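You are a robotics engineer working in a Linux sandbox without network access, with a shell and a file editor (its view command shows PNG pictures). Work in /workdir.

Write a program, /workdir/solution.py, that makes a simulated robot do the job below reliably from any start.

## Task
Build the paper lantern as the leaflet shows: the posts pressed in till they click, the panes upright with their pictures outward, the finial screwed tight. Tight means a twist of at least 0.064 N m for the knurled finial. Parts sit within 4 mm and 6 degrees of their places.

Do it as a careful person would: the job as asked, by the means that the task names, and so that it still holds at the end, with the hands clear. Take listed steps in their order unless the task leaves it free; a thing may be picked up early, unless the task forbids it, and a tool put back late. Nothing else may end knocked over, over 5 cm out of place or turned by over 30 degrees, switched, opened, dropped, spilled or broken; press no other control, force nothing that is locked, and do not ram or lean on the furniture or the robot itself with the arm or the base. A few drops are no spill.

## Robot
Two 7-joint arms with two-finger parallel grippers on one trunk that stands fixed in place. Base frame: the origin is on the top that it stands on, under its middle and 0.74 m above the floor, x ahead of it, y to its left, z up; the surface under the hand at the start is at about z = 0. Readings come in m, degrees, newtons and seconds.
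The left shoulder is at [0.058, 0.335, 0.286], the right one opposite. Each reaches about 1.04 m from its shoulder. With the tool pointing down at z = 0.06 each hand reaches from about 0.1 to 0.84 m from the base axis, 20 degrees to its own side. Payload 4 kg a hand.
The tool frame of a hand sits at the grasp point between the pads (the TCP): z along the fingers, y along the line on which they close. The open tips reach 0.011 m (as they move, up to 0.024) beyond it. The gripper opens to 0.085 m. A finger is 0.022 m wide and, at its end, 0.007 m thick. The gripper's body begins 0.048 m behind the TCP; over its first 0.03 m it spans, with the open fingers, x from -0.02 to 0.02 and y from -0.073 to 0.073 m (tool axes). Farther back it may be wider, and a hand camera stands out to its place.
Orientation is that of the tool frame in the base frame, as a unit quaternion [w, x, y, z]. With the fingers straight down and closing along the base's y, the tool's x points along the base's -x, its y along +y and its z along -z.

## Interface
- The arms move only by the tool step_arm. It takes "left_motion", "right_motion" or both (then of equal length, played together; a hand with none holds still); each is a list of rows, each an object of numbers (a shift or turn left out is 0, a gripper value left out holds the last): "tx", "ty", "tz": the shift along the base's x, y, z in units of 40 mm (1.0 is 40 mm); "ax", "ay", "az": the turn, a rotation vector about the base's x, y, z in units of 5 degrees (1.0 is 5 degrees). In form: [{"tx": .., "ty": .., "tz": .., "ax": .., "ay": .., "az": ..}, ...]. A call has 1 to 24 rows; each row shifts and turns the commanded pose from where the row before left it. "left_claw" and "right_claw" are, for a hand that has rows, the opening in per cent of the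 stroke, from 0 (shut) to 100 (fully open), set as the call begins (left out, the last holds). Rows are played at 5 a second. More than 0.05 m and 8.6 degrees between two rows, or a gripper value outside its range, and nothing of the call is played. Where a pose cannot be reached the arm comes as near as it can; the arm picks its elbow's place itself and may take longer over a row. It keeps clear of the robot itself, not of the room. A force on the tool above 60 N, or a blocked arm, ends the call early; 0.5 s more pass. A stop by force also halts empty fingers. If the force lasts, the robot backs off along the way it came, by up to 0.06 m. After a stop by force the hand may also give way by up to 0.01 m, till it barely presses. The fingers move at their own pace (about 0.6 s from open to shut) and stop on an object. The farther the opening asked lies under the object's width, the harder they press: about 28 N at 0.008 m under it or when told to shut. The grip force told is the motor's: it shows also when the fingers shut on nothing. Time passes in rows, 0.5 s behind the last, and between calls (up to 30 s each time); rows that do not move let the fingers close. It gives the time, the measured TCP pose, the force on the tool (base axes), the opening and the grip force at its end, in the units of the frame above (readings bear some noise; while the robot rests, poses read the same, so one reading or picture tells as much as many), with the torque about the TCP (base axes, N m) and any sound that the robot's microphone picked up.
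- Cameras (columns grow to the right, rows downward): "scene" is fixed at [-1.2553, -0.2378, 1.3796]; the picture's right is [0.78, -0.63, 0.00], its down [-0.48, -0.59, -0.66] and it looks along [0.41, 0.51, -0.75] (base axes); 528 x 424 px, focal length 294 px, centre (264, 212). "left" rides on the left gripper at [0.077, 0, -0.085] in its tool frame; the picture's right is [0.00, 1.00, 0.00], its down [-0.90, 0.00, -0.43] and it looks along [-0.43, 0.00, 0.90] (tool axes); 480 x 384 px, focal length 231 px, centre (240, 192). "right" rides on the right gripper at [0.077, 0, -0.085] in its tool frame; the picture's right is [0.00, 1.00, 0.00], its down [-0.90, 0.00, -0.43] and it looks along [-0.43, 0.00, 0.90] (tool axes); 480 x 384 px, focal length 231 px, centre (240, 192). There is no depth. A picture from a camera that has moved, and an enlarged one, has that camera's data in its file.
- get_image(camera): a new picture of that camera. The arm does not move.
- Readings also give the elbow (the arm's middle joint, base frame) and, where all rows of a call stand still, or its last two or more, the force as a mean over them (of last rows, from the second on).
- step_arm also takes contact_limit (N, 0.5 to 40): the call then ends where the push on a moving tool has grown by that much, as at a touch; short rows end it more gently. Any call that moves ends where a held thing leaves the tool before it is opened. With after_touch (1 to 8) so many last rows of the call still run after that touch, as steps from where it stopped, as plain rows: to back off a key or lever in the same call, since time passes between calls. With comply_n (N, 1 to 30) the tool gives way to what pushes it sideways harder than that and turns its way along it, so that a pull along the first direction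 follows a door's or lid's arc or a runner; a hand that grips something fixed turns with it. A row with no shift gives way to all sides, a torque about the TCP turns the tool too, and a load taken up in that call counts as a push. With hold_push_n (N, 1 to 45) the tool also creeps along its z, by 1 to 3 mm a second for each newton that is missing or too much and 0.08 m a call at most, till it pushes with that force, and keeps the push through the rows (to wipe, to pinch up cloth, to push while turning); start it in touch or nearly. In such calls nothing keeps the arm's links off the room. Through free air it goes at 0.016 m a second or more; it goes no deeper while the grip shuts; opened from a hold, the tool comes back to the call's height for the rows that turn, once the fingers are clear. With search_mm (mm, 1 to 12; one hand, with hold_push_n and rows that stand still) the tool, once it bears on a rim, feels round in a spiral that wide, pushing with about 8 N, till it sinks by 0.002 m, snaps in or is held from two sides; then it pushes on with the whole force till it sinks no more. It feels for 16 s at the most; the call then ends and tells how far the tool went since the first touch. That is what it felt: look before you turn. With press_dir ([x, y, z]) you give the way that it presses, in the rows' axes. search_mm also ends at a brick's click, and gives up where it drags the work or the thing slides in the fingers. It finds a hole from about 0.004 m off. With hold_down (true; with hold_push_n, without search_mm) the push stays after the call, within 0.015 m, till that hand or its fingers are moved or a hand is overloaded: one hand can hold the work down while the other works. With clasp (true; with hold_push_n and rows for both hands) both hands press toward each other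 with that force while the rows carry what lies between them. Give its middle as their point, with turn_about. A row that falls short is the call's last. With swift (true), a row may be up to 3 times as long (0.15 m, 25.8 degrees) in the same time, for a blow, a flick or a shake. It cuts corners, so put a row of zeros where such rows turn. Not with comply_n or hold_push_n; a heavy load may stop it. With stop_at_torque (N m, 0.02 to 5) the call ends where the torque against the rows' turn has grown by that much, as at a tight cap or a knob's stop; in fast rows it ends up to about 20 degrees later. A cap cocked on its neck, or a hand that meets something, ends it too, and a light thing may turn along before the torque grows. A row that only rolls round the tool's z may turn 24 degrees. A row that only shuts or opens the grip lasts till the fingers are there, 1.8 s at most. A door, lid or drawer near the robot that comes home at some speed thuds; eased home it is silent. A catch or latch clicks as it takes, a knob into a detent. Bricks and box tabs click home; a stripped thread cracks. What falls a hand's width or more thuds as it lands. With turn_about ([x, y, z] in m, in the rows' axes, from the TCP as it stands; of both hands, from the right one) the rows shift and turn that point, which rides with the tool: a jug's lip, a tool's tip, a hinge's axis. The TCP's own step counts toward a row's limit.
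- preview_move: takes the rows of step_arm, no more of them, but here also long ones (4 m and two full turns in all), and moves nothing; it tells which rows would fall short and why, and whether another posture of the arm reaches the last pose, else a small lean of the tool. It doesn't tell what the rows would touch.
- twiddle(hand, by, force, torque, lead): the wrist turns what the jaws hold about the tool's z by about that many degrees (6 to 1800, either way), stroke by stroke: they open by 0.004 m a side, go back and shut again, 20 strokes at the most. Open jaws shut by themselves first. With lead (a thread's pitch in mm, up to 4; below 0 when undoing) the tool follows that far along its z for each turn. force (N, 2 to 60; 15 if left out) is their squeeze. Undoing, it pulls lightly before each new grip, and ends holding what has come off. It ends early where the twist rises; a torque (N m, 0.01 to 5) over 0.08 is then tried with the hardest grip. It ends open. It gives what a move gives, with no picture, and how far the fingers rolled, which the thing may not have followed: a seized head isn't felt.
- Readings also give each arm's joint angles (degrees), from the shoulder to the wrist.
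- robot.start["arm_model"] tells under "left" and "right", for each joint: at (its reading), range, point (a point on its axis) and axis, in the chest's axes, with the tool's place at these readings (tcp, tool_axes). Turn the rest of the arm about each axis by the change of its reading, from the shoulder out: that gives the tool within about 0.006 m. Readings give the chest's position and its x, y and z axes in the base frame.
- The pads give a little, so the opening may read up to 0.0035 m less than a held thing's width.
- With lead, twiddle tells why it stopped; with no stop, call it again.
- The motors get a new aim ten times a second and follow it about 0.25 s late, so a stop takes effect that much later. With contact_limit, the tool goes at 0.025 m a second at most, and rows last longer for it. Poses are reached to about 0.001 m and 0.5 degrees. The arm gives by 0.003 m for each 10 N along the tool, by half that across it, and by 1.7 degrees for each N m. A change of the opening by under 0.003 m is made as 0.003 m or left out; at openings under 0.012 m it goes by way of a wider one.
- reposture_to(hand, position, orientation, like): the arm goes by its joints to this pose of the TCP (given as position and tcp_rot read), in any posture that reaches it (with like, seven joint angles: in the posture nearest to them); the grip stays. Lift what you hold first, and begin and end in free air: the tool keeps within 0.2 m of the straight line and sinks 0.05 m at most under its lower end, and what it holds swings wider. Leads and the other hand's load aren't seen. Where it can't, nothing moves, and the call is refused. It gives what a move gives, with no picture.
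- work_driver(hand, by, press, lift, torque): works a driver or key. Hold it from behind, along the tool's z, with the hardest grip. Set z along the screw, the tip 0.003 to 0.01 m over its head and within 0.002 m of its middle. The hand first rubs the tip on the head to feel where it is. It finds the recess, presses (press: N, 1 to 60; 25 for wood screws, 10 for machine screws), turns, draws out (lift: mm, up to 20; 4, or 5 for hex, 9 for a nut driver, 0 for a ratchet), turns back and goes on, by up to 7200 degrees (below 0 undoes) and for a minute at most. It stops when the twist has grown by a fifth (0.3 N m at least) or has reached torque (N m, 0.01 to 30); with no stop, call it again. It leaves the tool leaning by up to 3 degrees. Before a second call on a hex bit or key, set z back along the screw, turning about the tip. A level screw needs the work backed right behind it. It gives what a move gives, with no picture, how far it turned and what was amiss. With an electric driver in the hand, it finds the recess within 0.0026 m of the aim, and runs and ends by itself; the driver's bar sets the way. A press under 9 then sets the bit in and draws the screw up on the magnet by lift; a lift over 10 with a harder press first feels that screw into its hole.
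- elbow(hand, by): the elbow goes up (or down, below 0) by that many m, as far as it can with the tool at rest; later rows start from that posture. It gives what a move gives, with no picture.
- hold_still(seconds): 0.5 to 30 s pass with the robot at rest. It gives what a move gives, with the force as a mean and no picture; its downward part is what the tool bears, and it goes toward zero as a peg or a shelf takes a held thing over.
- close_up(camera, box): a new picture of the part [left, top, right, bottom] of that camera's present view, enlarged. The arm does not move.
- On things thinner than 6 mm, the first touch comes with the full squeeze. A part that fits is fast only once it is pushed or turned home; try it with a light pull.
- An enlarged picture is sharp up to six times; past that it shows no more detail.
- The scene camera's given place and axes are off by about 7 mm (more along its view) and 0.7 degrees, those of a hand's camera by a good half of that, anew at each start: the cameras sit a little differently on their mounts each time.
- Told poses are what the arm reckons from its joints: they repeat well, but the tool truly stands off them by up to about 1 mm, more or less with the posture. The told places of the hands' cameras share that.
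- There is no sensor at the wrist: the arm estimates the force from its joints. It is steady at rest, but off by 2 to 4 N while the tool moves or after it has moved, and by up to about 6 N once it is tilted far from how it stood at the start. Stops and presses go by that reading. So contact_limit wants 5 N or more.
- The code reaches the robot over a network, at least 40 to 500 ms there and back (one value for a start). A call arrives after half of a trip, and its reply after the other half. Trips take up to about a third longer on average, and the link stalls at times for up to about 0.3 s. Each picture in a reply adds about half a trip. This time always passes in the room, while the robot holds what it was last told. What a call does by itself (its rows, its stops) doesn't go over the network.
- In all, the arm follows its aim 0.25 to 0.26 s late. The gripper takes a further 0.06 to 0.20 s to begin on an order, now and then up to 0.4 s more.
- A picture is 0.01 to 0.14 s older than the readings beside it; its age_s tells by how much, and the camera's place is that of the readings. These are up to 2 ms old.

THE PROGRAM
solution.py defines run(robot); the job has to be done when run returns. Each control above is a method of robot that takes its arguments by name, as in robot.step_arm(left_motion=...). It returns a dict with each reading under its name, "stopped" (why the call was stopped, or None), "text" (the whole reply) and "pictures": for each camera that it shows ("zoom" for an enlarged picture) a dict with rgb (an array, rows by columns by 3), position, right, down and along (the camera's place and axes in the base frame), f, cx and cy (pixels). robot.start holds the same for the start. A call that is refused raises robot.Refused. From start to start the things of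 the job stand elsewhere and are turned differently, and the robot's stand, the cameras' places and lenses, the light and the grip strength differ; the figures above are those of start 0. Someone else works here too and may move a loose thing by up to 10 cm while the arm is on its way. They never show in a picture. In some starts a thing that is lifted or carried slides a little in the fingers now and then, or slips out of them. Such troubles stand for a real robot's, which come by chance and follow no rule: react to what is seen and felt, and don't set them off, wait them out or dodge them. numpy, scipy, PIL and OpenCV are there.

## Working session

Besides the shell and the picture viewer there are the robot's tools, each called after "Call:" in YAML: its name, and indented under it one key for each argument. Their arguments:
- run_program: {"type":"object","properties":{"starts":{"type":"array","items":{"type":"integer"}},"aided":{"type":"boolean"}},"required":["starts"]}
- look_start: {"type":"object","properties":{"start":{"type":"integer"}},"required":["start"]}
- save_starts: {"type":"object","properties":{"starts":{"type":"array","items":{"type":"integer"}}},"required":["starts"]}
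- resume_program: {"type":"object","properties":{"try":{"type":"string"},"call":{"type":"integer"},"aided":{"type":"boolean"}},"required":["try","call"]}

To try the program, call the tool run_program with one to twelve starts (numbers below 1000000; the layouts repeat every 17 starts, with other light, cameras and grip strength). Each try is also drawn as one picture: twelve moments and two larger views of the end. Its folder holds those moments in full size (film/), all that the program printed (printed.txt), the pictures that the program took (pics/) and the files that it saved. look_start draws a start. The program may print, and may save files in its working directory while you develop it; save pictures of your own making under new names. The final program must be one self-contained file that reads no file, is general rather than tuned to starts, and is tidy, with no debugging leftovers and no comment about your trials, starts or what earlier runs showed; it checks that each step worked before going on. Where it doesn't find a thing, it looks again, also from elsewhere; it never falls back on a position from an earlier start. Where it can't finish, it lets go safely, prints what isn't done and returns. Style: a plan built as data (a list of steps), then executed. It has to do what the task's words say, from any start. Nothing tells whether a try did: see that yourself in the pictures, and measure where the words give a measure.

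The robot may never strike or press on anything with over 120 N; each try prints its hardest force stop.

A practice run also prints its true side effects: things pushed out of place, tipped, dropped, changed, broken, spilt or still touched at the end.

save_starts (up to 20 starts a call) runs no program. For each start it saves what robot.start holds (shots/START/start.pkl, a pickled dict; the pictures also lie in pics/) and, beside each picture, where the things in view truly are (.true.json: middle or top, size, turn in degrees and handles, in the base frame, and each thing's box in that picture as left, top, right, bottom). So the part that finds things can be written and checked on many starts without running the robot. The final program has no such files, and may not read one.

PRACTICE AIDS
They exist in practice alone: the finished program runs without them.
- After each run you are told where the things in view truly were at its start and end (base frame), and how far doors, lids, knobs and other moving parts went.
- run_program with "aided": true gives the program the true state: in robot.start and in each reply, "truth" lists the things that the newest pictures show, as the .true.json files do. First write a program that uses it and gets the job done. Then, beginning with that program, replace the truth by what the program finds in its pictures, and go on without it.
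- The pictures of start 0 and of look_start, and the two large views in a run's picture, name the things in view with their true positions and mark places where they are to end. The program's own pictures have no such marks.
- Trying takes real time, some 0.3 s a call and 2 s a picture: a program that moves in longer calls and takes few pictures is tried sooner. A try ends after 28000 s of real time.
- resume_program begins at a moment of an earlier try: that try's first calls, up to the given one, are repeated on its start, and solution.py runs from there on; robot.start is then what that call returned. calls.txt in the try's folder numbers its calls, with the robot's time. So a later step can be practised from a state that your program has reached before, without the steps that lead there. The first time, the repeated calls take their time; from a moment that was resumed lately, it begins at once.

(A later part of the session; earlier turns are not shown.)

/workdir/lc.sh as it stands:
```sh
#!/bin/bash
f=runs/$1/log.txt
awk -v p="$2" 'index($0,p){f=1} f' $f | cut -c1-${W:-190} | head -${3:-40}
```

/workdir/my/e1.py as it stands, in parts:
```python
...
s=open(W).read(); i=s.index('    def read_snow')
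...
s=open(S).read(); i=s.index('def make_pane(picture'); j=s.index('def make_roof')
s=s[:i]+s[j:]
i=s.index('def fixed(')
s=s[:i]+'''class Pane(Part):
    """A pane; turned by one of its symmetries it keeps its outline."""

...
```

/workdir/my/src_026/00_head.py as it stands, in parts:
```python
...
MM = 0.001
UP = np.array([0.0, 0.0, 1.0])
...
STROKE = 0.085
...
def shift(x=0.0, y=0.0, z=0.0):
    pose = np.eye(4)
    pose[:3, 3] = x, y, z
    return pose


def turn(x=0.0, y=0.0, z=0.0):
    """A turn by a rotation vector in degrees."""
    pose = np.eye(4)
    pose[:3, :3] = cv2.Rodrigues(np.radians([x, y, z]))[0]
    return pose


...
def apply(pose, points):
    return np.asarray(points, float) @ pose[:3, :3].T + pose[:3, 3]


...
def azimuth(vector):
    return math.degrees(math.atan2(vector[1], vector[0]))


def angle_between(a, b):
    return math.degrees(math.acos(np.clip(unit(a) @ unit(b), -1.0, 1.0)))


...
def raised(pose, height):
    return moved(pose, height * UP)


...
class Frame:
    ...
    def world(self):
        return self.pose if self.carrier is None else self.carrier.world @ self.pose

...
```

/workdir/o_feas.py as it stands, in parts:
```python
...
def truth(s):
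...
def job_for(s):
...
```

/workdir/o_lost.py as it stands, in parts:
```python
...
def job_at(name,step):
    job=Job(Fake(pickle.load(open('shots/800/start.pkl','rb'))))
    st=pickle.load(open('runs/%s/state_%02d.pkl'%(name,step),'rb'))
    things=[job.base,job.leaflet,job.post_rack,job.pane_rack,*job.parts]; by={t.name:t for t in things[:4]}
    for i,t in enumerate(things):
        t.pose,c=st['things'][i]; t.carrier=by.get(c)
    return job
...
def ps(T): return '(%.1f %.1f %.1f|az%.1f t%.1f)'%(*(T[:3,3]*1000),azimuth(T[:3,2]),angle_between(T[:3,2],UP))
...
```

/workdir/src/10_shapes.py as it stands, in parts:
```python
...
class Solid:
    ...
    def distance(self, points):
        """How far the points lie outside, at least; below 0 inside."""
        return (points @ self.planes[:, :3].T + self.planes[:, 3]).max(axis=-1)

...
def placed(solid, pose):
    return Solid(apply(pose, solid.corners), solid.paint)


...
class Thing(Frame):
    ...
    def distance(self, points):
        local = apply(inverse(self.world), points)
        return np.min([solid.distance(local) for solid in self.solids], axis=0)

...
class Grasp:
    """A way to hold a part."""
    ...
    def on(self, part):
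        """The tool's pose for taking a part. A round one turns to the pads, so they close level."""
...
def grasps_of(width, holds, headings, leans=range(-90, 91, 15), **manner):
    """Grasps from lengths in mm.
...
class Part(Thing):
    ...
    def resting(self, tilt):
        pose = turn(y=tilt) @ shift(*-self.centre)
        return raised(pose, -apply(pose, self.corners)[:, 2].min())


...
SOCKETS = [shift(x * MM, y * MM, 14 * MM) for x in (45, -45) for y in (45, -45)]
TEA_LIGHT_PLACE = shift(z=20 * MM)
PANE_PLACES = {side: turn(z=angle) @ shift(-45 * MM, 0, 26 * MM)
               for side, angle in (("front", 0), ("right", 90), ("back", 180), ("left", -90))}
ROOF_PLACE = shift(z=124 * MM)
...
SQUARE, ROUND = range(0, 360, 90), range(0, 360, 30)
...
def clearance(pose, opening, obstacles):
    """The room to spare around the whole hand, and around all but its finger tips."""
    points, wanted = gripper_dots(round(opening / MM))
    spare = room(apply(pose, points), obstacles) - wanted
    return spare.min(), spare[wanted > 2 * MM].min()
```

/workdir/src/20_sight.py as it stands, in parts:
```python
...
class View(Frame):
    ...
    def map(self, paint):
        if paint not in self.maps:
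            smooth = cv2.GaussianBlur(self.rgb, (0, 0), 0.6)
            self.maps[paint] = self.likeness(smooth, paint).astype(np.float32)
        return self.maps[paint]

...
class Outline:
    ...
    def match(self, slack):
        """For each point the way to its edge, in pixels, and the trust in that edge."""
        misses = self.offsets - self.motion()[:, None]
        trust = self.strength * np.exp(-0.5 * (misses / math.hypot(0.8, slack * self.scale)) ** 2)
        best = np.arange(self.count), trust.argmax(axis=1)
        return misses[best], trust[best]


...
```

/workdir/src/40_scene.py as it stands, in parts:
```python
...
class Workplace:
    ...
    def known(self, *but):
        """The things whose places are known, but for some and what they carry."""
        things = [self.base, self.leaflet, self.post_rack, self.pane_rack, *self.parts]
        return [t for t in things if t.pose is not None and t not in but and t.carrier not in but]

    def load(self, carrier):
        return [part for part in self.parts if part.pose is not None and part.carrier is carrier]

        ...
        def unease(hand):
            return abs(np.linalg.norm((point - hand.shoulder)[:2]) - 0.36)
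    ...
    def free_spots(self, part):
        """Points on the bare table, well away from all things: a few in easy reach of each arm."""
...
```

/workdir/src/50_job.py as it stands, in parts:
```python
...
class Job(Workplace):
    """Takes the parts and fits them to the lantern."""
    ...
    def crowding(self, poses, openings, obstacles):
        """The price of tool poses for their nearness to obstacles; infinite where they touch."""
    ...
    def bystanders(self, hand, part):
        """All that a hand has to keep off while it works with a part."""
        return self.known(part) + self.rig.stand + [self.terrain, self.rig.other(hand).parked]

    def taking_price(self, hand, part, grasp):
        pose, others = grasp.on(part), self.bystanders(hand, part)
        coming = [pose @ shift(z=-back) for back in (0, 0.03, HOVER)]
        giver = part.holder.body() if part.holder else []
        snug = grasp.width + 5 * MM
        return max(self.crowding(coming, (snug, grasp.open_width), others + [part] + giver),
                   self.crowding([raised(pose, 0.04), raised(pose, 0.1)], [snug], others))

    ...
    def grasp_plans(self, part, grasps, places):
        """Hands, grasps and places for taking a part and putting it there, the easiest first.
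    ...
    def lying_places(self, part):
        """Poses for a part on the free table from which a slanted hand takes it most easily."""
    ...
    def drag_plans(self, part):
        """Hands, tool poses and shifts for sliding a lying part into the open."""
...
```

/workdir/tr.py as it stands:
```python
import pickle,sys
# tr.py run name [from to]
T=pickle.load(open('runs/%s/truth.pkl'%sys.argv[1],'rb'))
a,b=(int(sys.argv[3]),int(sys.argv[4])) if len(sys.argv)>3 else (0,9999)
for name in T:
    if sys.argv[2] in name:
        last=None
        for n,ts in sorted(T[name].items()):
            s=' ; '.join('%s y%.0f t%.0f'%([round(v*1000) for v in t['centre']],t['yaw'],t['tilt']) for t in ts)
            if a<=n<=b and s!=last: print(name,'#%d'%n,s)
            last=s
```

```bash
cd /workdir && cat off.py | head -60; sed -n 1,40p o_lost.py; W=200 ./lc.sh 027_start209 '> rearrange finial t137' 22 | cut -c1-200
```

```text
# offline access to the pictures of runs
from dv import *
import json,os,re
def picture(f):
    d=json.load(open(f[:-4]+'.json')); d['rgb']=cv2.imread(f)[...,::-1]; return d
class Run:
    def __init__(s,name):
        s.dir='runs/'+name; s.name=name
        s.state=pickle.load(open(sorted(glob.glob(s.dir+'/state_*.pkl'))[-1],'rb'))
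        s.truth=pickle.load(open(s.dir+'/truth.pkl','rb'))
        ns=[int(l.split()[0]) for l in open(s.dir+'/calls.txt') if 'get_image' in l or 'close_up' in l]
        fs=sorted((f for f in glob.glob(s.dir+'/pics/*.png') if not os.path.basename(f).startswith('000')),key=lambda f:int(os.path.basename(f).split('_')[0]))
        s.pic=dict(zip(ns,fs)); s.w={}; w={'l':(85.,None),'r':(85.,None)}
        for l in open(s.dir+'/log.txt'):
            m=re.match(r'\s+#(\d+) t\S+ \w+ (\w) .* P(\[.*?\]) .* w([-\d.]+)\S* J',l)
            if m: w=dict(w); w[m[2]]=(float(m[4]),np.array(eval(m[3]))*MM); s.w[int(m[1])]=w
    def view(s,n):
        p=picture(s.pic[n]); w=s.w[max(k for k in s.w if k<n)]
        h=int(np.argmin([9 if w[k][1] is None else abs(np.linalg.norm(w[k][1]-p['position'])-.115) for k in 'lr']))
        lens,tint_,mount=s.state['hands'][h]; opening=max(0,w['lr'[h]][0]*MM)
        tool=told_camera(p)@inverse(mount)
        v=View(p,Frame(lens),[fixed('g',gripper(opening),tool)],tint_); v.tool=tool; v.h=h; v.n=n; v.opening=opening; return v
    def at(s,name,n):
        T=s.truth.get(name,{}); k=[k for k in T if k<=n]
        return T[max(k)] if k else []
# offline cases of dropped parts
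import glob,pickle,numpy as np,cv2,time,sys,re,os,json
exec(''.join(open(f).read() for f in sorted(glob.glob('src/*.py'))))
import off
class Fake:
    class Refused(Exception): pass
    def __init__(s,start): s.start=start
def job_at(name,step):
    job=Job(Fake(pickle.load(open('shots/800/start.pkl','rb'))))
    st=pickle.load(open('runs/%s/state_%02d.pkl'%(name,step),'rb'))
    things=[job.base,job.leaflet,job.post_rack,job.pane_rack,*job.parts]; by={t.name:t for t in things[:4]}
    for i,t in enumerate(things):
        t.pose,c=st['things'][i]; t.carrier=by.get(c)
    return job
def views_of(name,ns):
    r=off.Run(name); out=[]
    for n in ns:
        v=r.view(n); out.append(View(off.picture(r.pic[n]),Frame(v.lens.pose),[fixed('g',gripper(v.opening),v.tool)],v.table_tint))
    return out,r
def sheet(views,thing,others,name='my/a.png'):
    ims=[]
    for v in views:
        im=v.rgb[...,::-1].astype(np.uint8).copy(); o=Outline(v,thing,others,3*MM)
        if o.count:
            for p,w in zip(o.pixels,o.match(.4*MM)[1]):
                x,y=np.rint(p).astype(int); im[y:y+2,x:x+2]=(0,255,0) if w>.2 else (255,0,255)
        ims.append(im)
    return ims
def ps(T): return '(%.1f %.1f %.1f|az%.1f t%.1f)'%(*(T[:3,3]*1000),azimuth(T[:3,2]),angle_between(T[:3,2],UP))
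if __name__=='__main__':
    for name in('023_start156','023_start157','023_start161','023_start162','023_start163'):
        r=off.Run(name); L=open(r.dir+'/log.txt').read().split('\n')
        print(name,[(l.split()[1:5],l.split()[-1]) for l in L if l.startswith('STEP')][-2:],[(n,os.path.basename(f)[4]) for n,f in r.pic.items()][-26:] if name!='023_start161' else [(n,os.path.basename(f)[4]) for n,f in r.pic.items() if 380<n<450])
    for name,ns,pts in(('023_start157',[215],[]),):
        pass
  > rearrange finial t137
   grasp finial left pick (387.3 544.3 29.3|y119.9 t150.0) strain 0.00 place (450.0 -392.5 23.1|y-90.0 t120.0) strain 0.38 cpu1.0
      #84 preview: left : row 13, 14, 15, 16, 17, 18 (row 13: joint 4 at its end; short by 0.003 m and 12.0 degrees; another post
      #85 preview: left : row 15, 16, 17, 18, 19, 20 (row 15: joint 4 at its end; short by 0.003 m and 12.0 degrees; another post
      #86 preview: left : row 15, 16, 17, 18, 19, 20 (row 15: joint 4 at its end; short by 0.003 m and 12.0 degrees; another post
      #87 preview: left : row 15, 16, 17, 18, 19, 20 (row 15: joint 4 at its end; short by 0.003 m and 12.0 degrees; another post
      #88 preview: left : row 14, 15, 16, 17, 18, 19 (row 14: joint 4 at its end; short by 0.003 m and 12.0 degrees; another post
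      #89 preview: left : row 16, 17, 18, 19, 20, 21 (row 16: joint 4 at its end; short by 0.003 m and 12.0 degrees; another post
      #90 preview: left : row 17, 18, 19, 20, 21, 22 (row 17: joint 4 at its end; short by 0.003 m and 12.0 degrees; another post
      #91 preview: left : row 17, 18, 19, 20, 21, 22 (row 17: joint 4 at its end; short by 0.003 m and 12.0 degrees; another post
      #92 preview: left : row 15, 16, 17, 18, 19, 20 (row 15: joint 4 at its end; short by 0.003 m and 12.0 degrees; another post
      #93 preview: left : row 3, 15, 16, 17, 18, 19, 20 (row 3: joint 6 at its end; short by 0.077 m and 22.0 degrees; another po
      #95 t143.0 step l n9  P[369.9, 569.3, 420.9] F[0.9, 0.0, -0.5] w85.1/0 J-80,19,-65,73,20,98,-71 
      #96 t146.7 repo l n0 {'hand': 'left', 'position': [0.37, 0.57, 0.42], 'orientation': [-0.0123407149398269, 0.7069990853988242, 0.7069990853988243, 0.0123407149398269], 'like': [-36.2880848894866
      #97 preview: left : row 12, 13, 14, 15, 16, 17 (row 12: joint 4 at its end; short by 0.003 m and 12.0 degrees; another post
      #98 preview: left : row 13, 14, 15, 16, 17, 18 (row 13: joint 4 at its end; short by 0.003 m and 12.0 degrees; another post
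      #99 preview: left : row 12, 13, 14, 15, 16, 17 (row 12: joint 4 at its end; short by 0.003 m and 12.0 degrees; another post
      #100 preview: left : row 13, 14, 15, 16, 17, 18 (row 13: joint 4 at its end; short by 0.003 m and 12.0 degrees; another post
      #101 preview: left : row 14, 15, 16, 17, 18, 19 (row 14: joint 4 at its end; short by 0.003 m and 12.0 degrees; another post
      #102 preview: left : row 14, 15, 16, 17, 18, 19 (row 14: joint 4 at its end; short by 0.003 m and 12.0 degrees; another post
      #103 preview: left : row 14, 15, 16, 17, 18, 19 (row 14: joint 4 at its end; short by 0.003 m and 12.0 degrees; another post
      #104 preview: left : row 15, 16, 17, 18, 19, 20 (row 15: joint 4 at its end; short by 0.003 m and 12.0 degrees; another post
```

View /workdir/runs/027_start209/terrain.png

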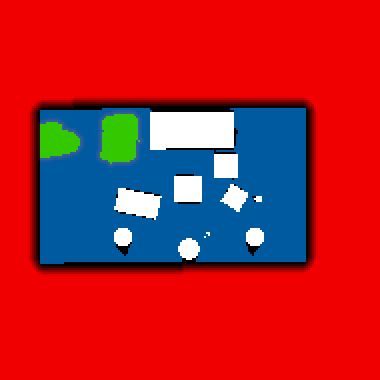

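```bash
cd /workdir && cat > o_fin.py <<'E'
from o_lost import *
def terrain_from(job,name):
    im=cv2.imread('runs/%s/terrain.png'%name)[::2,::2][::-1,::-1].transpose(1,0,2).astype(int)
    T=job.terrain; white=(im==255).all(axis=2)
    T.bare=(im[...,0]==160); T.height=np.where(white,0,im[...,2]/800.); T.clutter=(im[...,1]>=200)&~white; T.beyond=T.height>0.07
if __name__=='__main__':
    job=job_at('027_start209',4); terrain_from(job,'027_start209'); f=job.finial
    print(np.round(job.free_spots(f),2).tolist())
    f.pose=shift(.3988,.5243,.0118)@turn(z=119.9)@turn(y=90)
    print(ps(f.pose), f.middle)
    for hand in job.rig.hands[:1]:
        for g in f.grasps:
            p=g.on(f); u=job.unease(hand,p)
            if u<math.inf and abs(p[2,1])<.1:
                t=job.taking_price(hand,f,g)
                if angle_between(p[:3,2],-UP)>25: print(ps(p),'cam z %.2f'%p[2,0],g.price,'%.2f'%u,t,np.round([clearance(p,g.open_width,[o])[0]*1000 for o in (job.terrain,f)],1))
    for p in job.lying_places(f): print(ps(p))
E
python3 o_fin.py
```

```text
[[0.39, 0.18, 0.0], [0.38, 0.53, 0.0], [0.34, 0.47, 0.0], [0.36, 0.25, 0.0], [0.43, -0.48, 0.0], [0.36, -0.48, 0.0], [0.5, -0.48, 0.0], [0.45, -0.41, 0.0]]
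(398.8 524.3 11.8|az119.9 t90.0) [0.39087404 0.53808366 0.0118    ]
(390.3 539.1 27.5|az-60.1 t150.0) cam z 0.50 0.0 1.33 0.0819624373993616 [2.6 2.6]
(387.3 544.3 29.3|az-60.1 t150.0) cam z 0.50 0.4 1.33 0.0 [4.3 4.3]
(388.8 541.7 31.0|az-60.1 t150.0) cam z 0.50 0.8 1.33 0.0 [6. 6.]
(388.4 542.4 24.6|az-60.1 t135.0) cam z 0.71 0.0 2.02 inf [-0.7  0.7]
(385.2 547.9 26.1|az-60.1 t135.0) cam z 0.71 0.4 2.01 inf [-49.3   2.2]
(386.5 545.7 27.5|az-60.1 t135.0) cam z 0.71 0.8 2.01 inf [-43.9   3.6]
(387.0 544.9 20.9|az-60.1 t120.0) cam z 0.87 0.0 2.77 inf [-163.7   -0.4]
(383.6 550.7 21.9|az-60.1 t120.0) cam z 0.87 0.4 2.76 inf [-168.     0.6]
(384.7 548.7 22.9|az-60.1 t120.0) cam z 0.87 0.8 2.76 inf [-167.     1.6]
(381.9 544.0 11.8|az-45.1 t90.0) cam z -1.00 0.0 3.51 inf [-332.2  -91.2]
(378.4 550.1 11.8|az-45.1 t90.0) cam z -1.00 0.4 3.54 inf [-337.9  -91.2]
(379.4 548.4 11.8|az-45.1 t90.0) cam z -1.00 0.8 3.53 inf [-337.9  -91.2]
(386.1 546.4 16.5|az-60.1 t105.0) cam z -0.97 0.0 2.57 inf [-254.8  -62.7]
(382.6 552.5 17.0|az-60.1 t105.0) cam z -0.97 0.4 2.61 inf [-257.   -62.2]
(383.6 550.7 17.5|az-60.1 t105.0) cam z -0.97 0.8 2.60 inf [-256.5  -61.7]
(387.0 544.9 20.9|az-60.1 t120.0) cam z -0.87 0.0 1.71 inf [-163.7  -29.5]
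(383.6 550.7 21.9|az-60.1 t120.0) cam z -0.87 0.4 1.72 inf [-168.   -28.5]
(384.7 548.7 22.9|az-60.1 t120.0) cam z -0.87 0.8 1.72 inf [-167.   -27.5]
(388.4 542.4 24.6|az-60.1 t135.0) cam z -0.71 0.0 1.07 inf [-0.7  0.7]
(385.2 547.9 26.1|az-60.1 t135.0) cam z -0.71 0.4 1.07 inf [-49.3   2.2]
(386.5 545.7 27.5|az-60.1 t135.0) cam z -0.71 0.8 1.07 inf [-43.9   3.6]
(390.3 539.1 27.5|az-60.1 t150.0) cam z -0.50 0.0 0.59 0.08196243739936282 [2.6 2.6]
(387.3 544.3 29.3|az-60.1 t150.0) cam z -0.50 0.4 0.59 0.0 [4.3 4.3]
(388.8 541.7 31.0|az-60.1 t150.0) cam z -0.50 0.8 0.59 0.0 [6. 6.]
(352.1 -493.8 11.6|az60.0 t90.0)
(450.0 -425.9 11.6|az90.0 t90.0)
(388.0 516.2 11.6|az120.0 t90.0)
(500.0 -495.9 11.6|az90.0 t90.0)
(340.0 454.1 11.6|az90.0 t90.0)
(430.0 -495.9 11.6|az90.0 t90.0)
(348.0 456.2 11.6|az120.0 t90.0)
(360.0 265.9 11.6|az-90.0 t90.0)
```

```bash
cd /workdir && cat > o_fin2.py <<'E'
from o_fin import *
job=job_at('027_start214',16); terrain_from(job,'027_start214'); f=job.finial
job.base.solids.append(placed(job.roof.solids[0], job.roof.pose))
for t in job.known(): 
    if t.carrier is None: print(t.name,np.round(t.middle,3))
f.pose=shift(.4705,.0258,.0116)@turn(z=-177.5)@turn(y=90)
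for hand in job.rig.hands:
    for g in f.grasps:
        p=g.on(f); u=job.unease(hand,p)
        if u<math.inf and abs(p[2,1])<.3 and angle_between(p[:3,2],-UP)<35 and g.price==.4:
            t=job.taking_price(hand,f,g)
            cl={getattr(o,'name','terr'):min(clearance(q,g.open_width,[o])[0] for q in [p,p@shift(z=-.03),p@shift(z=-.07),raised(p,.04),raised(p,.1)])*1000 for o in job.bystanders(hand,f)}
            print(hand.name,ps(p),'camaz %.0f'%azimuth(p[:3,0]),'%.2f'%u,t,{k:round(v,1) for k,v in cl.items() if v<0})
E
python3 o_fin2.py; cat o_gr.py | head -50
```

```text
base [ 0.299 -0.001  0.014]
leaflet [ 0.602 -0.021  0.132]
post rack [ 0.269 -0.179  0.011]
pane rack [0.226 0.257 0.011]
finial [ 0.489 -0.512  0.016]
left (457.5 25.2 31.8|az-177.5 t180.0) camaz 3 0.07 inf {'leaflet': np.float64(-13.0)}
left (452.3 25.0 31.1|az2.5 t165.0) camaz 3 0.78 inf {'base': np.float64(-1.7), 'roof': np.float64(-1.7)}
left (447.4 24.8 29.1|az2.5 t150.0) camaz 3 1.17 inf {'base': np.float64(-12.8), 'house pane': np.float64(-6.0), 'moon pane': np.float64(-1.0), 'roof': np.float64(-12.8)}
left (457.3 30.8 30.9|az-87.5 t165.0) camaz 3 0.59 inf {'leaflet': np.float64(-11.9)}
left (447.6 29.1 28.7|az-19.4 t148.6) camaz 19 1.77 inf {'base': np.float64(-10.1), 'leaflet': np.float64(-4.1), 'post rack': np.float64(-4.1), 'pane rack': np.float64(-4.1), 'post': np.float64(-4.1), 'tea light': np.float64(-4.1), 'house pane': np.float64(-5.4), 'moon pane': np.float64(-4.1), 'tree pane': np.float64(-4.1), 'star pane': np.float64(-4.1), 'roof': np.float64(-10.8), 'mast': np.float64(-4.1), 'column': np.float64(-4.1), 'terr': np.float64(-4.1), 'arm': np.float64(-4.1)}
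left (447.9 20.5 28.7|az24.4 t148.6) camaz 166 0.67 inf {'base': np.float64(-13.4), 'leaflet': np.float64(-4.1), 'post rack': np.float64(-4.1), 'pane rack': np.float64(-4.1), 'post': np.float64(-4.1), 'tea light': np.float64(-4.1), 'house pane': np.float64(-6.2), 'moon pane': np.float64(-5.8), 'tree pane': np.float64(-6.2), 'star pane': np.float64(-4.1), 'roof': np.float64(-13.4), 'mast': np.float64(-4.1), 'column': np.float64(-4.1), 'terr': np.float64(-4.1), 'arm': np.float64(-4.1)}
left (452.7 19.8 30.4|az46.6 t159.6) camaz 175 0.53 inf {'base': np.float64(-11.9), 'leaflet': np.float64(-1.2), 'post rack': np.float64(-1.2), 'pane rack': np.float64(-1.2), 'post': np.float64(-1.2), 'tea light': np.float64(-1.2), 'house pane': np.float64(-5.5), 'moon pane': np.float64(-1.2), 'tree pane': np.float64(-1.2), 'star pane': np.float64(-1.2), 'roof': np.float64(-11.9), 'mast': np.float64(-1.2), 'column': np.float64(-1.2), 'terr': np.float64(-1.2), 'arm': np.float64(-1.2)}
left (457.8 19.7 30.9|az92.5 t165.0) camaz -178 0.77 inf {'base': np.float64(-4.2), 'roof': np.float64(-6.7)}
left (447.4 24.8 29.1|az2.5 t150.0) camaz -178 1.06 inf {'base': np.float64(-12.9), 'house pane': np.float64(-6.0), 'moon pane': np.float64(-5.9), 'roof': np.float64(-12.9)}
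left (452.3 25.0 31.1|az2.5 t165.0) camaz -178 0.81 inf {'base': np.float64(-9.7), 'house pane': np.float64(-6.1), 'roof': np.float64(-11.3)}
left (457.5 25.2 31.8|az47.5 t180.0) camaz -178 0.63 inf {'base': np.float64(-2.6), 'roof': np.float64(-8.2)}
left (447.6 29.1 28.7|az-19.4 t148.6) camaz -161 1.61 inf {'base': np.float64(-11.7), 'leaflet': np.float64(-4.1), 'post rack': np.float64(-4.1), 'pane rack': np.float64(-4.1), 'post': np.float64(-4.1), 'tea light': np.float64(-4.1), 'house pane': np.float64(-6.2), 'moon pane': np.float64(-5.8), 'tree pane': np.float64(-4.1), 'star pane': np.float64(-4.1), 'roof': np.float64(-13.4), 'mast': np.float64(-4.1), 'column': np.float64(-4.1), 'terr': np.float64(-4.1), 'arm': np.float64(-4.1)}
left (457.8 19.7 30.9|az92.5 t165.0) camaz 3 0.44 inf {'leaflet': np.float64(-17.1)}
left (452.7 19.8 30.4|az46.6 t159.6) camaz -5 0.44 inf {'base': np.float64(-2.4), 'leaflet': np.float64(-1.2), 'post rack': np.float64(-1.2), 'pane rack': np.float64(-1.2), 'post': np.float64(-1.2), 'tea light': np.float64(-1.2), 'house pane': np.float64(-1.2), 'moon pane': np.float64(-1.2), 'tree pane': np.float64(-1.2), 'star pane': np.float64(-1.2), 'roof': np.float64(-2.4), 'mast': np.float64(-1.2), 'column': np.float64(-1.2), 'terr': np.float64(-1.2), 'arm': np.float64(-1.2)}
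left (447.9 20.5 28.7|az24.4 t148.6) camaz -14 0.69 inf {'base': np.float64(-12.0), 'leaflet': np.float64(-4.1), 'post rack': np.float64(-4.1), 'pane rack': np.float64(-4.1), 'post': np.float64(-4.1), 'tea light': np.float64(-4.1), 'house pane': np.float64(-6.0), 'moon pane': np.float64(-4.1), 'tree pane': np.float64(-4.1), 'star pane': np.float64(-4.1), 'roof': np.float64(-12.0), 'mast': np.float64(-4.1), 'column': np.float64(-4.1), 'terr': np.float64(-4.1), 'arm': np.float64(-4.1)}
right (457.5 25.2 31.8|az-177.5 t180.0) camaz 3 0.14 inf {'leaflet': np.float64(-13.0)}
right (452.3 25.0 31.1|az2.5 t165.0) camaz 3 0.65 inf {'base': np.float64(-1.7), 'roof': np.float64(-1.7)}
right (447.4 24.8 29.1|az2.5 t150.0) camaz 3 1.15 inf {'base': np.float64(-12.8), 'house pane': np.float64(-6.0), 'moon pane': np.float64(-1.0), 'roof': np.float64(-12.8)}
right (457.3 30.8 30.9|az-87.5 t165.0) camaz 3 0.55 inf {'leaflet': np.float64(-11.9)}
right (452.2 30.3 30.4|az-41.6 t159.6) camaz 10 0.49 inf {'base': np.float64(-1.6), 'leaflet': np.float64(-1.2), 'post rack': np.float64(-1.2), 'pane rack': np.float64(-1.2), 'post': np.float64(-1.2), 'tea light': np.float64(-1.2), 'house pane': np.float64(-1.2), 'moon pane': np.float64(-1.2), 'tree pane': np.float64(-1.2), 'star pane': np.float64(-1.2), 'roof': np.float64(-2.6), 'mast': np.float64(-1.2), 'column': np.float64(-1.2), 'terr': np.float64(-1.2), 'arm': np.float64(-1.2)}
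right (447.6 29.1 28.7|az-19.4 t148.6) camaz 19 0.70 inf {'base': np.float64(-10.1), 'leaflet': np.float64(-4.1), 'post rack': np.float64(-4.1), 'pane rack': np.float64(-4.1), 'post': np.float64(-4.1), 'tea light': np.float64(-4.1), 'house pane': np.float64(-5.4), 'moon pane': np.float64(-4.1), 'tree pane': np.float64(-4.1), 'star pane': np.float64(-4.1), 'roof': np.float64(-10.8), 'mast': np.float64(-4.1), 'column': np.float64(-4.1), 'terr': np.float64(-4.1), 'arm': np.float64(-4.1)}
right (447.9 20.5 28.7|az24.4 t148.6) camaz 166 1.57 inf {'base': np.float64(-13.4), 'leaflet': np.float64(-4.1), 'post rack': np.float64(-4.1), 'pane rack': np.float64(-4.1), 'post': np.float64(-4.1), 'tea light': np.float64(-4.1), 'house pane': np.float64(-6.2), 'moon pane': np.float64(-5.8), 'tree pane': np.float64(-6.2), 'star pane': np.float64(-4.1), 'roof': np.float64(-13.4), 'mast': np.float64(-4.1), 'column': np.float64(-4.1), 'terr': np.float64(-4.1), 'arm': np.float64(-4.1)}
right (447.4 24.8 29.1|az2.5 t150.0) camaz -178 1.06 inf {'base': np.float64(-12.9), 'house pane': np.float64(-6.0), 'moon pane': np.float64(-5.9), 'roof': np.float64(-12.9)}
right (452.3 25.0 31.1|az2.5 t165.0) camaz -178 0.70 inf {'base': np.float64(-9.7), 'house pane': np.float64(-6.1), 'roof': np.float64(-11.3)}
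right (457.5 25.2 31.8|az47.5 t180.0) camaz -178 0.71 inf {'base': np.float64(-2.6), 'roof': np.float64(-8.2)}
right (447.6 29.1 28.7|az-19.4 t148.6) camaz -161 0.69 inf {'base': np.float64(-11.7), 'leaflet': np.float64(-4.1), 'post rack': np.float64(-4.1), 'pane rack': np.float64(-4.1), 'post': np.float64(-4.1), 'tea light': np.float64(-4.1), 'house pane': np.float64(-6.2), 'moon pane': np.float64(-5.8), 'tree pane': np.float64(-4.1), 'star pane': np.float64(-4.1), 'roof': np.float64(-13.4), 'mast': np.float64(-4.1), 'column': np.float64(-4.1), 'terr': np.float64(-4.1), 'arm': np.float64(-4.1)}
right (452.2 30.3 30.4|az-41.6 t159.6) camaz -170 0.65 inf {'base': np.float64(-10.1), 'leaflet': np.float64(-1.2), 'post rack': np.float64(-1.2), 'pane rack': np.float64(-1.2), 'post': np.float64(-1.2), 'tea light': np.float64(-1.2), 'house pane': np.float64(-5.9), 'moon pane': np.float64(-5.6), 'tree pane': np.float64(-1.2), 'star pane': np.float64(-1.2), 'roof': np.float64(-10.7), 'mast': np.float64(-1.2), 'column': np.float64(-1.2), 'terr': np.float64(-1.2), 'arm': np.float64(-1.2)}
right (457.3 30.8 30.9|az-87.5 t165.0) camaz -178 0.90 inf {'base': np.float64(-4.5), 'roof': np.float64(-9.2)}
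right (457.8 19.7 30.9|az92.5 t165.0) camaz 3 0.45 inf {'leaflet': np.float64(-17.1)}
# offline: how often has a part lying at random near the lantern a feasible grasp?
import sys; sys.argv,args=sys.argv[:1],sys.argv[1:]
from o_feas import *
import time,os
from multiprocessing import Pool
kind=args[0]; N=int(args[1])
def land(job,part,rng,c,spread):
    COM=np.array([0,0,.0095]) if part.name=='finial' else part.centre
    others=job.known(part); dots=np.vstack([s.dots(5*MM) for s in part.solids]); sky=c+100*UP
    def floor(P): return 100*(1-np.min([np.minimum(t.entry(sky,P*[1,1,0]-sky),1) for t in others],axis=0))
    def drop(T):
        P=apply(T,dots); return raised(T,(floor(P)-P[:,2]).max())
    for _ in range(200):
        T=drop(shift(*(c+rng.normal(0,spread,3)*[1,1,0]))@turn(z=rng.uniform(0,360))@part.resting(90))
        if apply(T,part.centre)[2]>.06: continue
        for w in np.geomspace(8,.3,250):
            m=apply(T,part.centre); U=drop(shift(*m)@turn(*(rng.normal(0,w,3)*[1,1,0]))@shift(*-m)@T)
            if apply(U,COM)[2]<apply(T,COM)[2]-1e-5: T=U
        m=apply(T,part.centre)
        if .1<m[0]<.5: return T
def one(i):
    rng=np.random.default_rng(i); job,T=job_for(i%17)
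    k=rng.integers(4) if kind=='post' else 4
    for j in range(k): job.posts[j].pose,job.posts[j].carrier=SOCKETS[j],job.base
    part={'post':job.posts[k%4],'pane':None,'finial':job.finial}[kind]
    if kind!='post': job.tea_light.pose,job.tea_light.carrier=TEA_LIGHT_PLACE,job.base
    if kind=='pane':
        n=rng.integers(4); ps=list(job.panes.values()); part=ps[n]
        for p,side in zip(ps[:n],('back','left','right')): p.pose,p.carrier=PANE_PLACES[side],job.base
    src=(job.post_rack if kind=='post' else job.pane_rack)
    if src.pose is None: return None
    u=rng.choice([0,rng.random(),rng.random(),1]); c=(src.middle*(1-u)+job.base.middle*u)*[1,1,0]
    part.pose=None; part.carrier=None; part.pose=land(job,part,rng,c,.07)
    t0=time.time(); r=next(job.grasp_plans(part,part.passing or part.grasps,[raised(part.world,.1)]),None)
    extra=EXTRA(job,part) if r is None else ''
    return (r is not None,'%d c%s tilt%.0f rel-base%s %s'%(i,(part.middle*1000).round(),angle_between(part.world[:3,2],UP),((part.middle-job.base.middle)[:2]*1000).round(),extra),time.time()-t0)
EXTRA=lambda job,part:''
if len(args)>2: exec(open(args[2]).read())
with Pool() as p: R=[r for r in p.map(one,range(N)) if r]
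print(kind,'feasible %d of %d'%(sum(r[0] for r in R),len(R)),'cpu max %.1f'%max(r[2] for r in R))
for r in [r for r in R if not r[0]][:int(os.environ.get('SHOW',12))]: print('  ',r[1])
```

```bash
cd /workdir && cat o_feas.py | head -40; cat my/ex1.py; ls runs | grep -c . ; ls -d runs/02[5-7]_start* | wc -l
```

```text
# offline: which parts have a grasp plan in which layout
import glob,pickle,sys,numpy as np,json
exec(''.join(open(f).read() for f in sorted(glob.glob('src/*.py'))))
def truth(s):
    T={}
    def add(t):
        k=(t['name'],)
        for u in T.get(t['name'],[]):
            if np.linalg.norm(np.subtract(u['centre'],t['centre']))<.01: return
        T.setdefault(t['name'],[]).append(t)
    for d in glob.glob('shots/*'):
        if int(d.split('/')[1])%17==s:
            for f in glob.glob(d+'/pics/*.true.json'):
                for t in json.load(open(f))['things']: add(t)
    for f in glob.glob('runs/*_start*/truth.pkl'):
        if int(f.split('start')[1].split('/')[0])%17==s:
            for name,h in pickle.load(open(f,'rb')).items():
                if h and min(h)<30 and (name not in T or 'post'in name):
                    for n in h:
                        if n<30:
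                            for t in h[n]: add(t)
    return T
class Fake:
    class Refused(Exception): pass
    def __init__(s,start): s.start=start
def job_for(s):
    job=Job(Fake(pickle.load(open('shots/%d/start.pkl'%s,'rb')))); T=truth(s)
    def P(t,off=0): return shift(*t['centre'][:2])@turn(z=t['yaw']+off)
    job.base.pose=P(T['lantern base'][0],90)
    job.leaflet.pose=P(min(T['leaflet'],key=lambda t:abs(t['centre'][1])),90)
    for name,thing,off in(('pane rack',job.pane_rack,90),('post rack',job.post_rack,0),('lantern roof',job.roof,0),('battery tea light',job.tea_light,0)):
        if name in T: thing.pose=P(T[name][0],off)
    for parts,rack,slots in job.racks():
        if rack.pose is None:
            ts=[t for k in T for t in T[k] if (k.endswith(' pane') if rack is job.pane_rack else k=='grooved post')]
            if len(ts)==4: rack.pose=shift(*np.mean([t['centre'][:2] for t in ts],0))@turn(z=ts[0]['yaw']+(90 if rack is job.pane_rack else 0))
            else: print('no',rack.name); continue
        for p,sl in zip(parts,slots): p.pose,p.carrier=sl,rack
    return job,T
if __name__=='__main__':
def EXTRA(job,part):
    t0=time.time(); out=''
    for k in range(2):
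        r=next(job.drag_plans(part),None)
        if r is None: return out+'NO DRAG %.1f slides %d'%(time.time()-t0,len(job.slides(part)))
        out+='drag %s tilt%.0f %s '%(r[0].name,angle_between(r[1][:3,2],-UP),(r[2][:2]*1000).round())
        P=moved(part.pose,r[2]); m=apply(P,part.centre)
        if room(apply(at_height(P,0.0),part.corners)*[1,1,0]+.01*UP,job.known(part)).min()>0: P=shift(*m[:2])@turn(z=azimuth(P[:3,2]))@part.resting(90)
        part.pose=P
        if next(job.grasp_plans(part,part.passing or part.grasps,[raised(part.world,.1)]),None): return out+'OK %.1f'%(time.time()-t0)
    return out+'STILL NOT'
102
22
```

```bash
cd /workdir && cat > o_mc.py <<'E'
import sys; sys.argv,args=sys.argv[:1],sys.argv[1:]
from o_feas import *
import time,os,collections
from multiprocessing import Pool
phase=args[0]; N=int(args[1])
def setup(i):
    rng=np.random.default_rng(i); job,T=job_for(i%17); f=job.finial
    if phase=='end':
        for j in range(4): job.posts[j].pose,job.posts[j].carrier=SOCKETS[j],job.base
        job.tea_light.pose,job.tea_light.carrier=TEA_LIGHT_PLACE,job.base
        for p,side in zip(job.panes.values(),('back','left','right','front')): p.pose,p.carrier=PANE_PLACES[side],job.base
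        job.roof.pose,job.roof.carrier=ROOF_PLACE,job.base
        c,r=job.base.middle,.22
    else:
        if 'knurled finial' not in T: return
        c,r=np.array(T['knurled finial'][0]['centre']),.1
    for _ in range(500):
        a=rng.uniform(0,6.283); d=r*np.sqrt(rng.random())
        P=shift(c[0]+d*np.cos(a),c[1]+d*np.sin(a))@turn(z=rng.uniform(0,360))@f.resting(rng.choice([90,90,121]))
        if min(o.distance(apply(P,f.corners)).min() for o in job.known(f)+job.rig.stand)>float(os.environ.get('GAP',0))*MM and P[0,3]>0.02: f.pose=P; return job
def ok(job,grasps): return next(job.grasp_plans(job.finial,grasps,[raised(job.finial.world,.2)]),None) is not None
H=[(0, 8, 5.5), (0, 13, 3.5), (0, 9, 1.5)]
def one(i):
    job=setup(i)
    if not job: return
    f=job.finial
    if ok(job,f.grasps): return 'direct',''
    fine=grasps_of(24,H,ROUND,np.arange(-90,90,15)+7.5)
    if ok(job,fine): return 'fine',''
    more=grasps_of(24,H,range(15,360,30),np.arange(-90,91,7.5))
    if ok(job,more): return 'heading',''
    allg=f.grasps+fine+more
    Grasp.open_width=property(lambda s:s.width+.01)
    r=ok(job,allg); Grasp.open_width=property(lambda s:min(s.width+.022,STROKE))
    if r: return 'narrow',''
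    tp=Job.taking_price
    def axial(self,hand,part,grasp):
        pose,others=grasp.on(part),self.bystanders(hand,part)
        return self.crowding([pose@shift(z=-b) for b in(0,.03,.07,.12)],(grasp.width+.005,grasp.open_width),others+[part])
    Job.taking_price=axial; r=ok(job,allg); Job.taking_price=tp
    if r: return 'axial',''
    near=min(job.known(f)+job.rig.stand,key=lambda o:o.distance(f.extent).min())
    info='%s %.0f t%.0f'%(near.name,near.distance(f.extent).min()*1000,angle_between(f.world[:3,2],UP))
    return ('drag' if next(job.drag_plans(f),None) else 'none'),info
with Pool() as p: R=[r for r in p.map(one,range(N),1) if r]
print(collections.Counter(r[0] for r in R))
for k in('drag','none'): print(k,sorted(r[1] for r in R if r[0]==k))
E
time python3 o_mc.py end 120; time GAP=10 python3 o_mc.py start 120
```

```text
Counter({'direct': 64, 'drag': 40, 'none': 10, 'fine': 2, 'narrow': 2, 'heading': 1, 'axial': 1})
drag ['base 10 t121', 'base 10 t121', 'base 10 t121', 'base 10 t121', 'base 11 t121', 'base 13 t90', 'base 13 t90', 'base 14 t121', 'base 14 t90', 'base 25 t90', 'base 26 t90', 'base 29 t90', 'base 33 t90', 'base 36 t121', 'base 4 t90', 'base 4 t90', 'base 42 t121', 'base 43 t121', 'base 5 t90', 'base 6 t90', 'base 8 t90', 'leaflet 24 t121', 'leaflet 29 t121', 'leaflet 32 t121', 'leaflet 6 t121', 'leaflet 7 t90', 'mast 47 t121', 'mast 55 t121', 'mast 55 t121', 'pane rack 16 t121', 'pane rack 29 t90', 'pane rack 3 t90', 'pane rack 36 t121', 'pane rack 5 t121', 'pane rack 5 t90', 'pane rack 64 t121', 'pane rack 7 t90', 'post rack 15 t121', 'post rack 4 t121', 'post rack 9 t121']
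none ['base 4 t90', 'base 40 t90', 'base 72 t121', 'leaflet 45 t121', 'mast 28 t90', 'mast 37 t90', 'mast 39 t90', 'mast 48 t90', 'mast 57 t121', 'post rack 38 t121']
Counter({'direct': 104, 'drag': 9, 'none': 5, 'fine': 1, 'heading': 1})
drag ['base 18 t121', 'leaflet 10 t121', 'mast 50 t121', 'pane rack 11 t90', 'roof 12 t90', 'roof 14 t121', 'roof 21 t90', 'roof 27 t121', 'roof 32 t121']
none ['mast 13 t90', 'mast 21 t90', 'mast 23 t90', 'mast 47 t121', 'pane rack 75 t121']
real	4m10.561s
user	8m11.943s
sys	0m0.480s

real	1m0.878s
user	1m58.306s
sys	0m0.368s
```

```bash
cd /workdir && python3 - <<'E'
import glob,re,os,pickle,numpy as np
n=0
for d in sorted(glob.glob('runs/0[12]*_start*')):
    if not os.path.exists(d+'/truth.pkl'): continue
    T=pickle.load(open(d+'/truth.pkl','rb')); n+=1
    L=open(d+'/log.txt').read().split('\n')
    steps=[(int(l.split()[-1]),' '.join(l.split()[1:-3])) for l in L if l.startswith('STEP')]
    P={int(m[1]):np.array(eval(m[2]))/1000 for l in L for m in [re.match(r'\s+#(\d+) t.* P(\[.*?\])',l)] if m}
    for name in('lantern base','pane rack','post rack','lantern roof','battery tea light','knurled finial'):
        h=T.get(name,{}); ks=sorted(h)
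        for a,b in zip(ks,ks[1:]):
            p,q=np.array(h[a][0]['centre']),np.array(h[b][0]['centre'])
            if np.linalg.norm(p-q)>.02 and abs(p[2]-q[2])<.002 and p[2]<.04:
                hs=[P[k] for k in P if a-3<=k<=b]
                dm=min([np.linalg.norm(x-p) for x in hs] or [9])
                if dm>.035 or 'rack' in name or 'base' in name: print(os.path.basename(d),name,(p*1000).round()[:2],'->',(q*1000).round()[:2],'dyaw %.0f'%(h[b][0]['yaw']-h[a][0]['yaw']),'hand %.0f'%(dm*1000),[s for k,s in steps if k<=b][-1:])
print(n)
E
```

```text
015_start121 knurled finial [427. 543.] -> [548. 473.] dyaw 0 hand 74 ['standing the finial up']
016_start120 lantern roof [378. -84.] -> [ 388. -111.] dyaw 351 hand 290 ['pressing in post 2']
016_start132 knurled finial [379. 119.] -> [402. 195.] dyaw -124 hand 89 ['standing the finial up']
016_start134 knurled finial [311. 162.] -> [332.  99.] dyaw -47 hand 64 ['standing the finial up']
017_start142 battery tea light [ 181. -292.] -> [ 122. -259.] dyaw -2 hand 58 ['setting in the tea light']
017_start147 knurled finial [ 400. -511.] -> [ 456. -543.] dyaw 1 hand 79 ['putting on the finial']
017_start147 knurled finial [ 456. -543.] -> [ 478. -556.] dyaw 1 hand 102 ['putting on the finial']
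020_start144 knurled finial [ 554. -366.] -> [ 580. -353.] dyaw -180 hand 38 ['standing the finial up']
024_start162 lantern roof [ 413. -332.] -> [ 410. -383.] dyaw 1 hand 73 ['putting on the roof']
024_start163 knurled finial [164.  76.] -> [116.  44.] dyaw -85 hand 63 ['standing the finial up']
024_start163 knurled finial [116.  44.] -> [85. 34.] dyaw 56 hand 67 ['standing the finial up']
024_start163 knurled finial [82. 86.] -> [ 72. 132.] dyaw 180 hand 51 ['standing the finial up']
025_start174 knurled finial [  60. -132.] -> [ 138. -177.] dyaw 182 hand 63 ['standing the finial up']
025_start178 battery tea light [ 323. -302.] -> [ 270. -277.] dyaw -2 hand 81 ['setting in the tea light']
026_start205 knurled finial [437. 181.] -> [433. 251.] dyaw -143 hand 63 ['standing the finial up']
027_start207 battery tea light [176.  -8.] -> [173.  17.] dyaw 67 hand 46 ['setting in the tea light']
027_start209 knurled finial [381. 528.] -> [394. 584.] dyaw 52 hand 62 ['standing the finial up']
027_start209 knurled finial [ 487. -116.] -> [ 457. -104.] dyaw 54 hand 38 ['putting on the finial']
027_start209 knurled finial [ 456. -104.] -> [446. -72.] dyaw 8 hand 41 ['putting on the finial']
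027_start211 battery tea light [385.  78.] -> [404.  69.] dyaw -353 hand 49 ['setting in the tea light']
027_start214 knurled finial [491.  20.] -> [454.  26.] dyaw 0 hand 37 ['putting on the finial']
027_start216 knurled finial [459. 114.] -> [424.  56.] dyaw 202 hand 62 ['standing the finial up']
027_start217 battery tea light [366.  35.] -> [368.  58.] dyaw -21 hand 50 ['setting in the tea light']
77
```

```bash
cd /workdir && grep -n -A22 "drag_clear finial" runs/027_start214/log.txt | grep -E "drag_clear|contact_limit|hold_push" | cut -c1-230 | head -24;  python3 tr.py 027_start214 "knurled finial" | tail -22 | tr '\n' ';' | sed 's/knurled finial//g'
```

```text
658:  > drag_clear finial t1030
666-      #692 t1050.8 step r n9 {'contact_limit': 5.0} P[492.5, -78.6, 38.3] F[0.1, 1.2, 4.2] w0.0/26 J43,60,-18,84,57,76,8 
667-      #693 t1052.3 step r n4 {'hold_push_n': 7} P[492.5, -78.5, 34.3] F[2.0, 2.0, 2.9] w0.0/26 J43,60,-18,84,57,75,7 
668-      #694 t1057.7 step r n24 {'hold_push_n': 7} P[464.9, 10.5, 25.5] F[0.7, -3.5, 7.9] w0.0/27 J52,67,-19,68,52,84,10 
669-      #695 t1061.2 step r n14 {'hold_push_n': 7} P[447.6, 64.6, 25.4] F[1.2, -1.3, 6.1] w0.0/26 J57,71,-19,56,50,90,13 
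692:  > drag_clear finial t1102
695-      #720 t1117.3 step l n9 {'contact_limit': 5.0} P[486.4, 24.1, 50.7] F[0.0, -1.0, 3.2] w0.0/26 J30,48,-28,96,56,50,-30 stopped in row 7 (left hand): the force on the tool changed by as much as was asked; the commanded pose
696-      #721 t1118.7 step l n4 {'hold_push_n': 7} P[488.3, 24.1, 50.5] F[-0.3, 0.1, 5.4] w0.0/26 J30,48,-28,96,56,50,-30 
697-      #722 t1121.3 step l n10 {'hold_push_n': 7} P[446.9, 29.2, 34.1] F[1.5, 0.0, 0.3] w0.0/26 J33,47,-26,103,59,47,-38 
718:  > drag_clear finial t1156
723-      #747 t1180.6 step r n9 {'contact_limit': 5.0} P[488.5, 25.9, 49.5] F[0.5, -0.2, 1.3] w0.0/26 J41,49,-17,88,45,50,-23 stopped in row 9 (right hand): the force on the tool changed by as much as was asked; the commanded pos
724-      #748 t1182.0 step r n4 {'hold_push_n': 7} P[489.0, 26.5, 48.8] F[0.3, 0.7, 7.8] w0.0/23 J41,49,-16,88,45,49,-23 
725-      #749 t1184.6 step r n10 {'hold_push_n': 7} P[447.8, 30.3, 31.3] F[2.2, -1.1, 0.6] w0.0/26 J45,49,-15,93,46,46,-30 
747:  > drag_clear finial t1223
750-      #773 t1239.3 step l n9 {'contact_limit': 5.0} P[488.1, 25.3, 50.6] F[0.0, 1.4, 2.0] w0.0/24 J19,56,-48,96,70,64,-38 stopped in row 8 (left hand): the force on the tool changed by as much as was asked; the commanded pose 
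751-      #774 t1240.8 step l n4 {'hold_push_n': 7} P[488.5, 24.8, 50.5] F[0.3, 2.4, 6.4] w0.0/24 J19,56,-48,96,71,64,-38 
752-      #775 t1243.6 step l n11 {'hold_push_n': 7} P[448.1, 29.8, 33.9] F[1.3, -0.1, 1.2] w0.0/24 J21,55,-47,102,72,61,-46 
770:  > drag_clear finial t1266
775-      #796 t1289.1 step r n9 {'contact_limit': 5.0} P[499.6, 20.4, 46.7] F[-1.0, 1.4, 1.1] w0.0/26 J37,45,-14,98,48,33,4 stopped in row 9 (right hand): the force on the tool changed by as much as was asked; the commanded pose 
776-      #797 t1290.5 step r n4 {'hold_push_n': 7} P[500.0, 20.6, 46.6] F[-2.7, 0.4, 7.6] w0.0/26 J38,45,-14,98,49,32,3 
777-      #798 t1293.1 step r n10 {'hold_push_n': 7} P[462.8, 26.0, 46.7] F[1.6, 0.6, 7.5] w0.0/26 J43,43,-11,103,50,30,-3 
800:  > drag_clear finial t1328
818:  > drag_clear finial t1350
836:  > drag_clear finial t1373
 #9 [164, 76, 12] y-11 t90; #69 [164, 76, 12] y72 t90; #71 [164, 75, 42] y79 t90; #72 [164, 75, 42] y78 t90; #73 [490, -510, 55] y90 t1; #74 [490, -510, 16] y90 t0; #640 [490, -511, 47] y90 t0; #642 [318, -42, 218] y90 t0; #643 [494, -75, 12] y8 t90; #692 [496, -74, 11] y7 t103; #693 [495, -71, 11] y7 t108; #694 [486, 16, 9] y-77 t120; #695 [487, 20, 9] y-95 t120; #721 [488, 20, 10] y-94 t116; #722 [487, 20, 9] y-95 t120; #747 [487, 19, 10] y-95 t119; #748 [488, 20, 10] y-94 t117; #749 [487, 19, 9] y-95 t120; #773 [487, 20, 9] y-95 t120; #774 [487, 19, 9] y-95 t119; #775 [491, 20, 11] y-88 t90; #798 [454, 26, 11] y-88 t90;
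```

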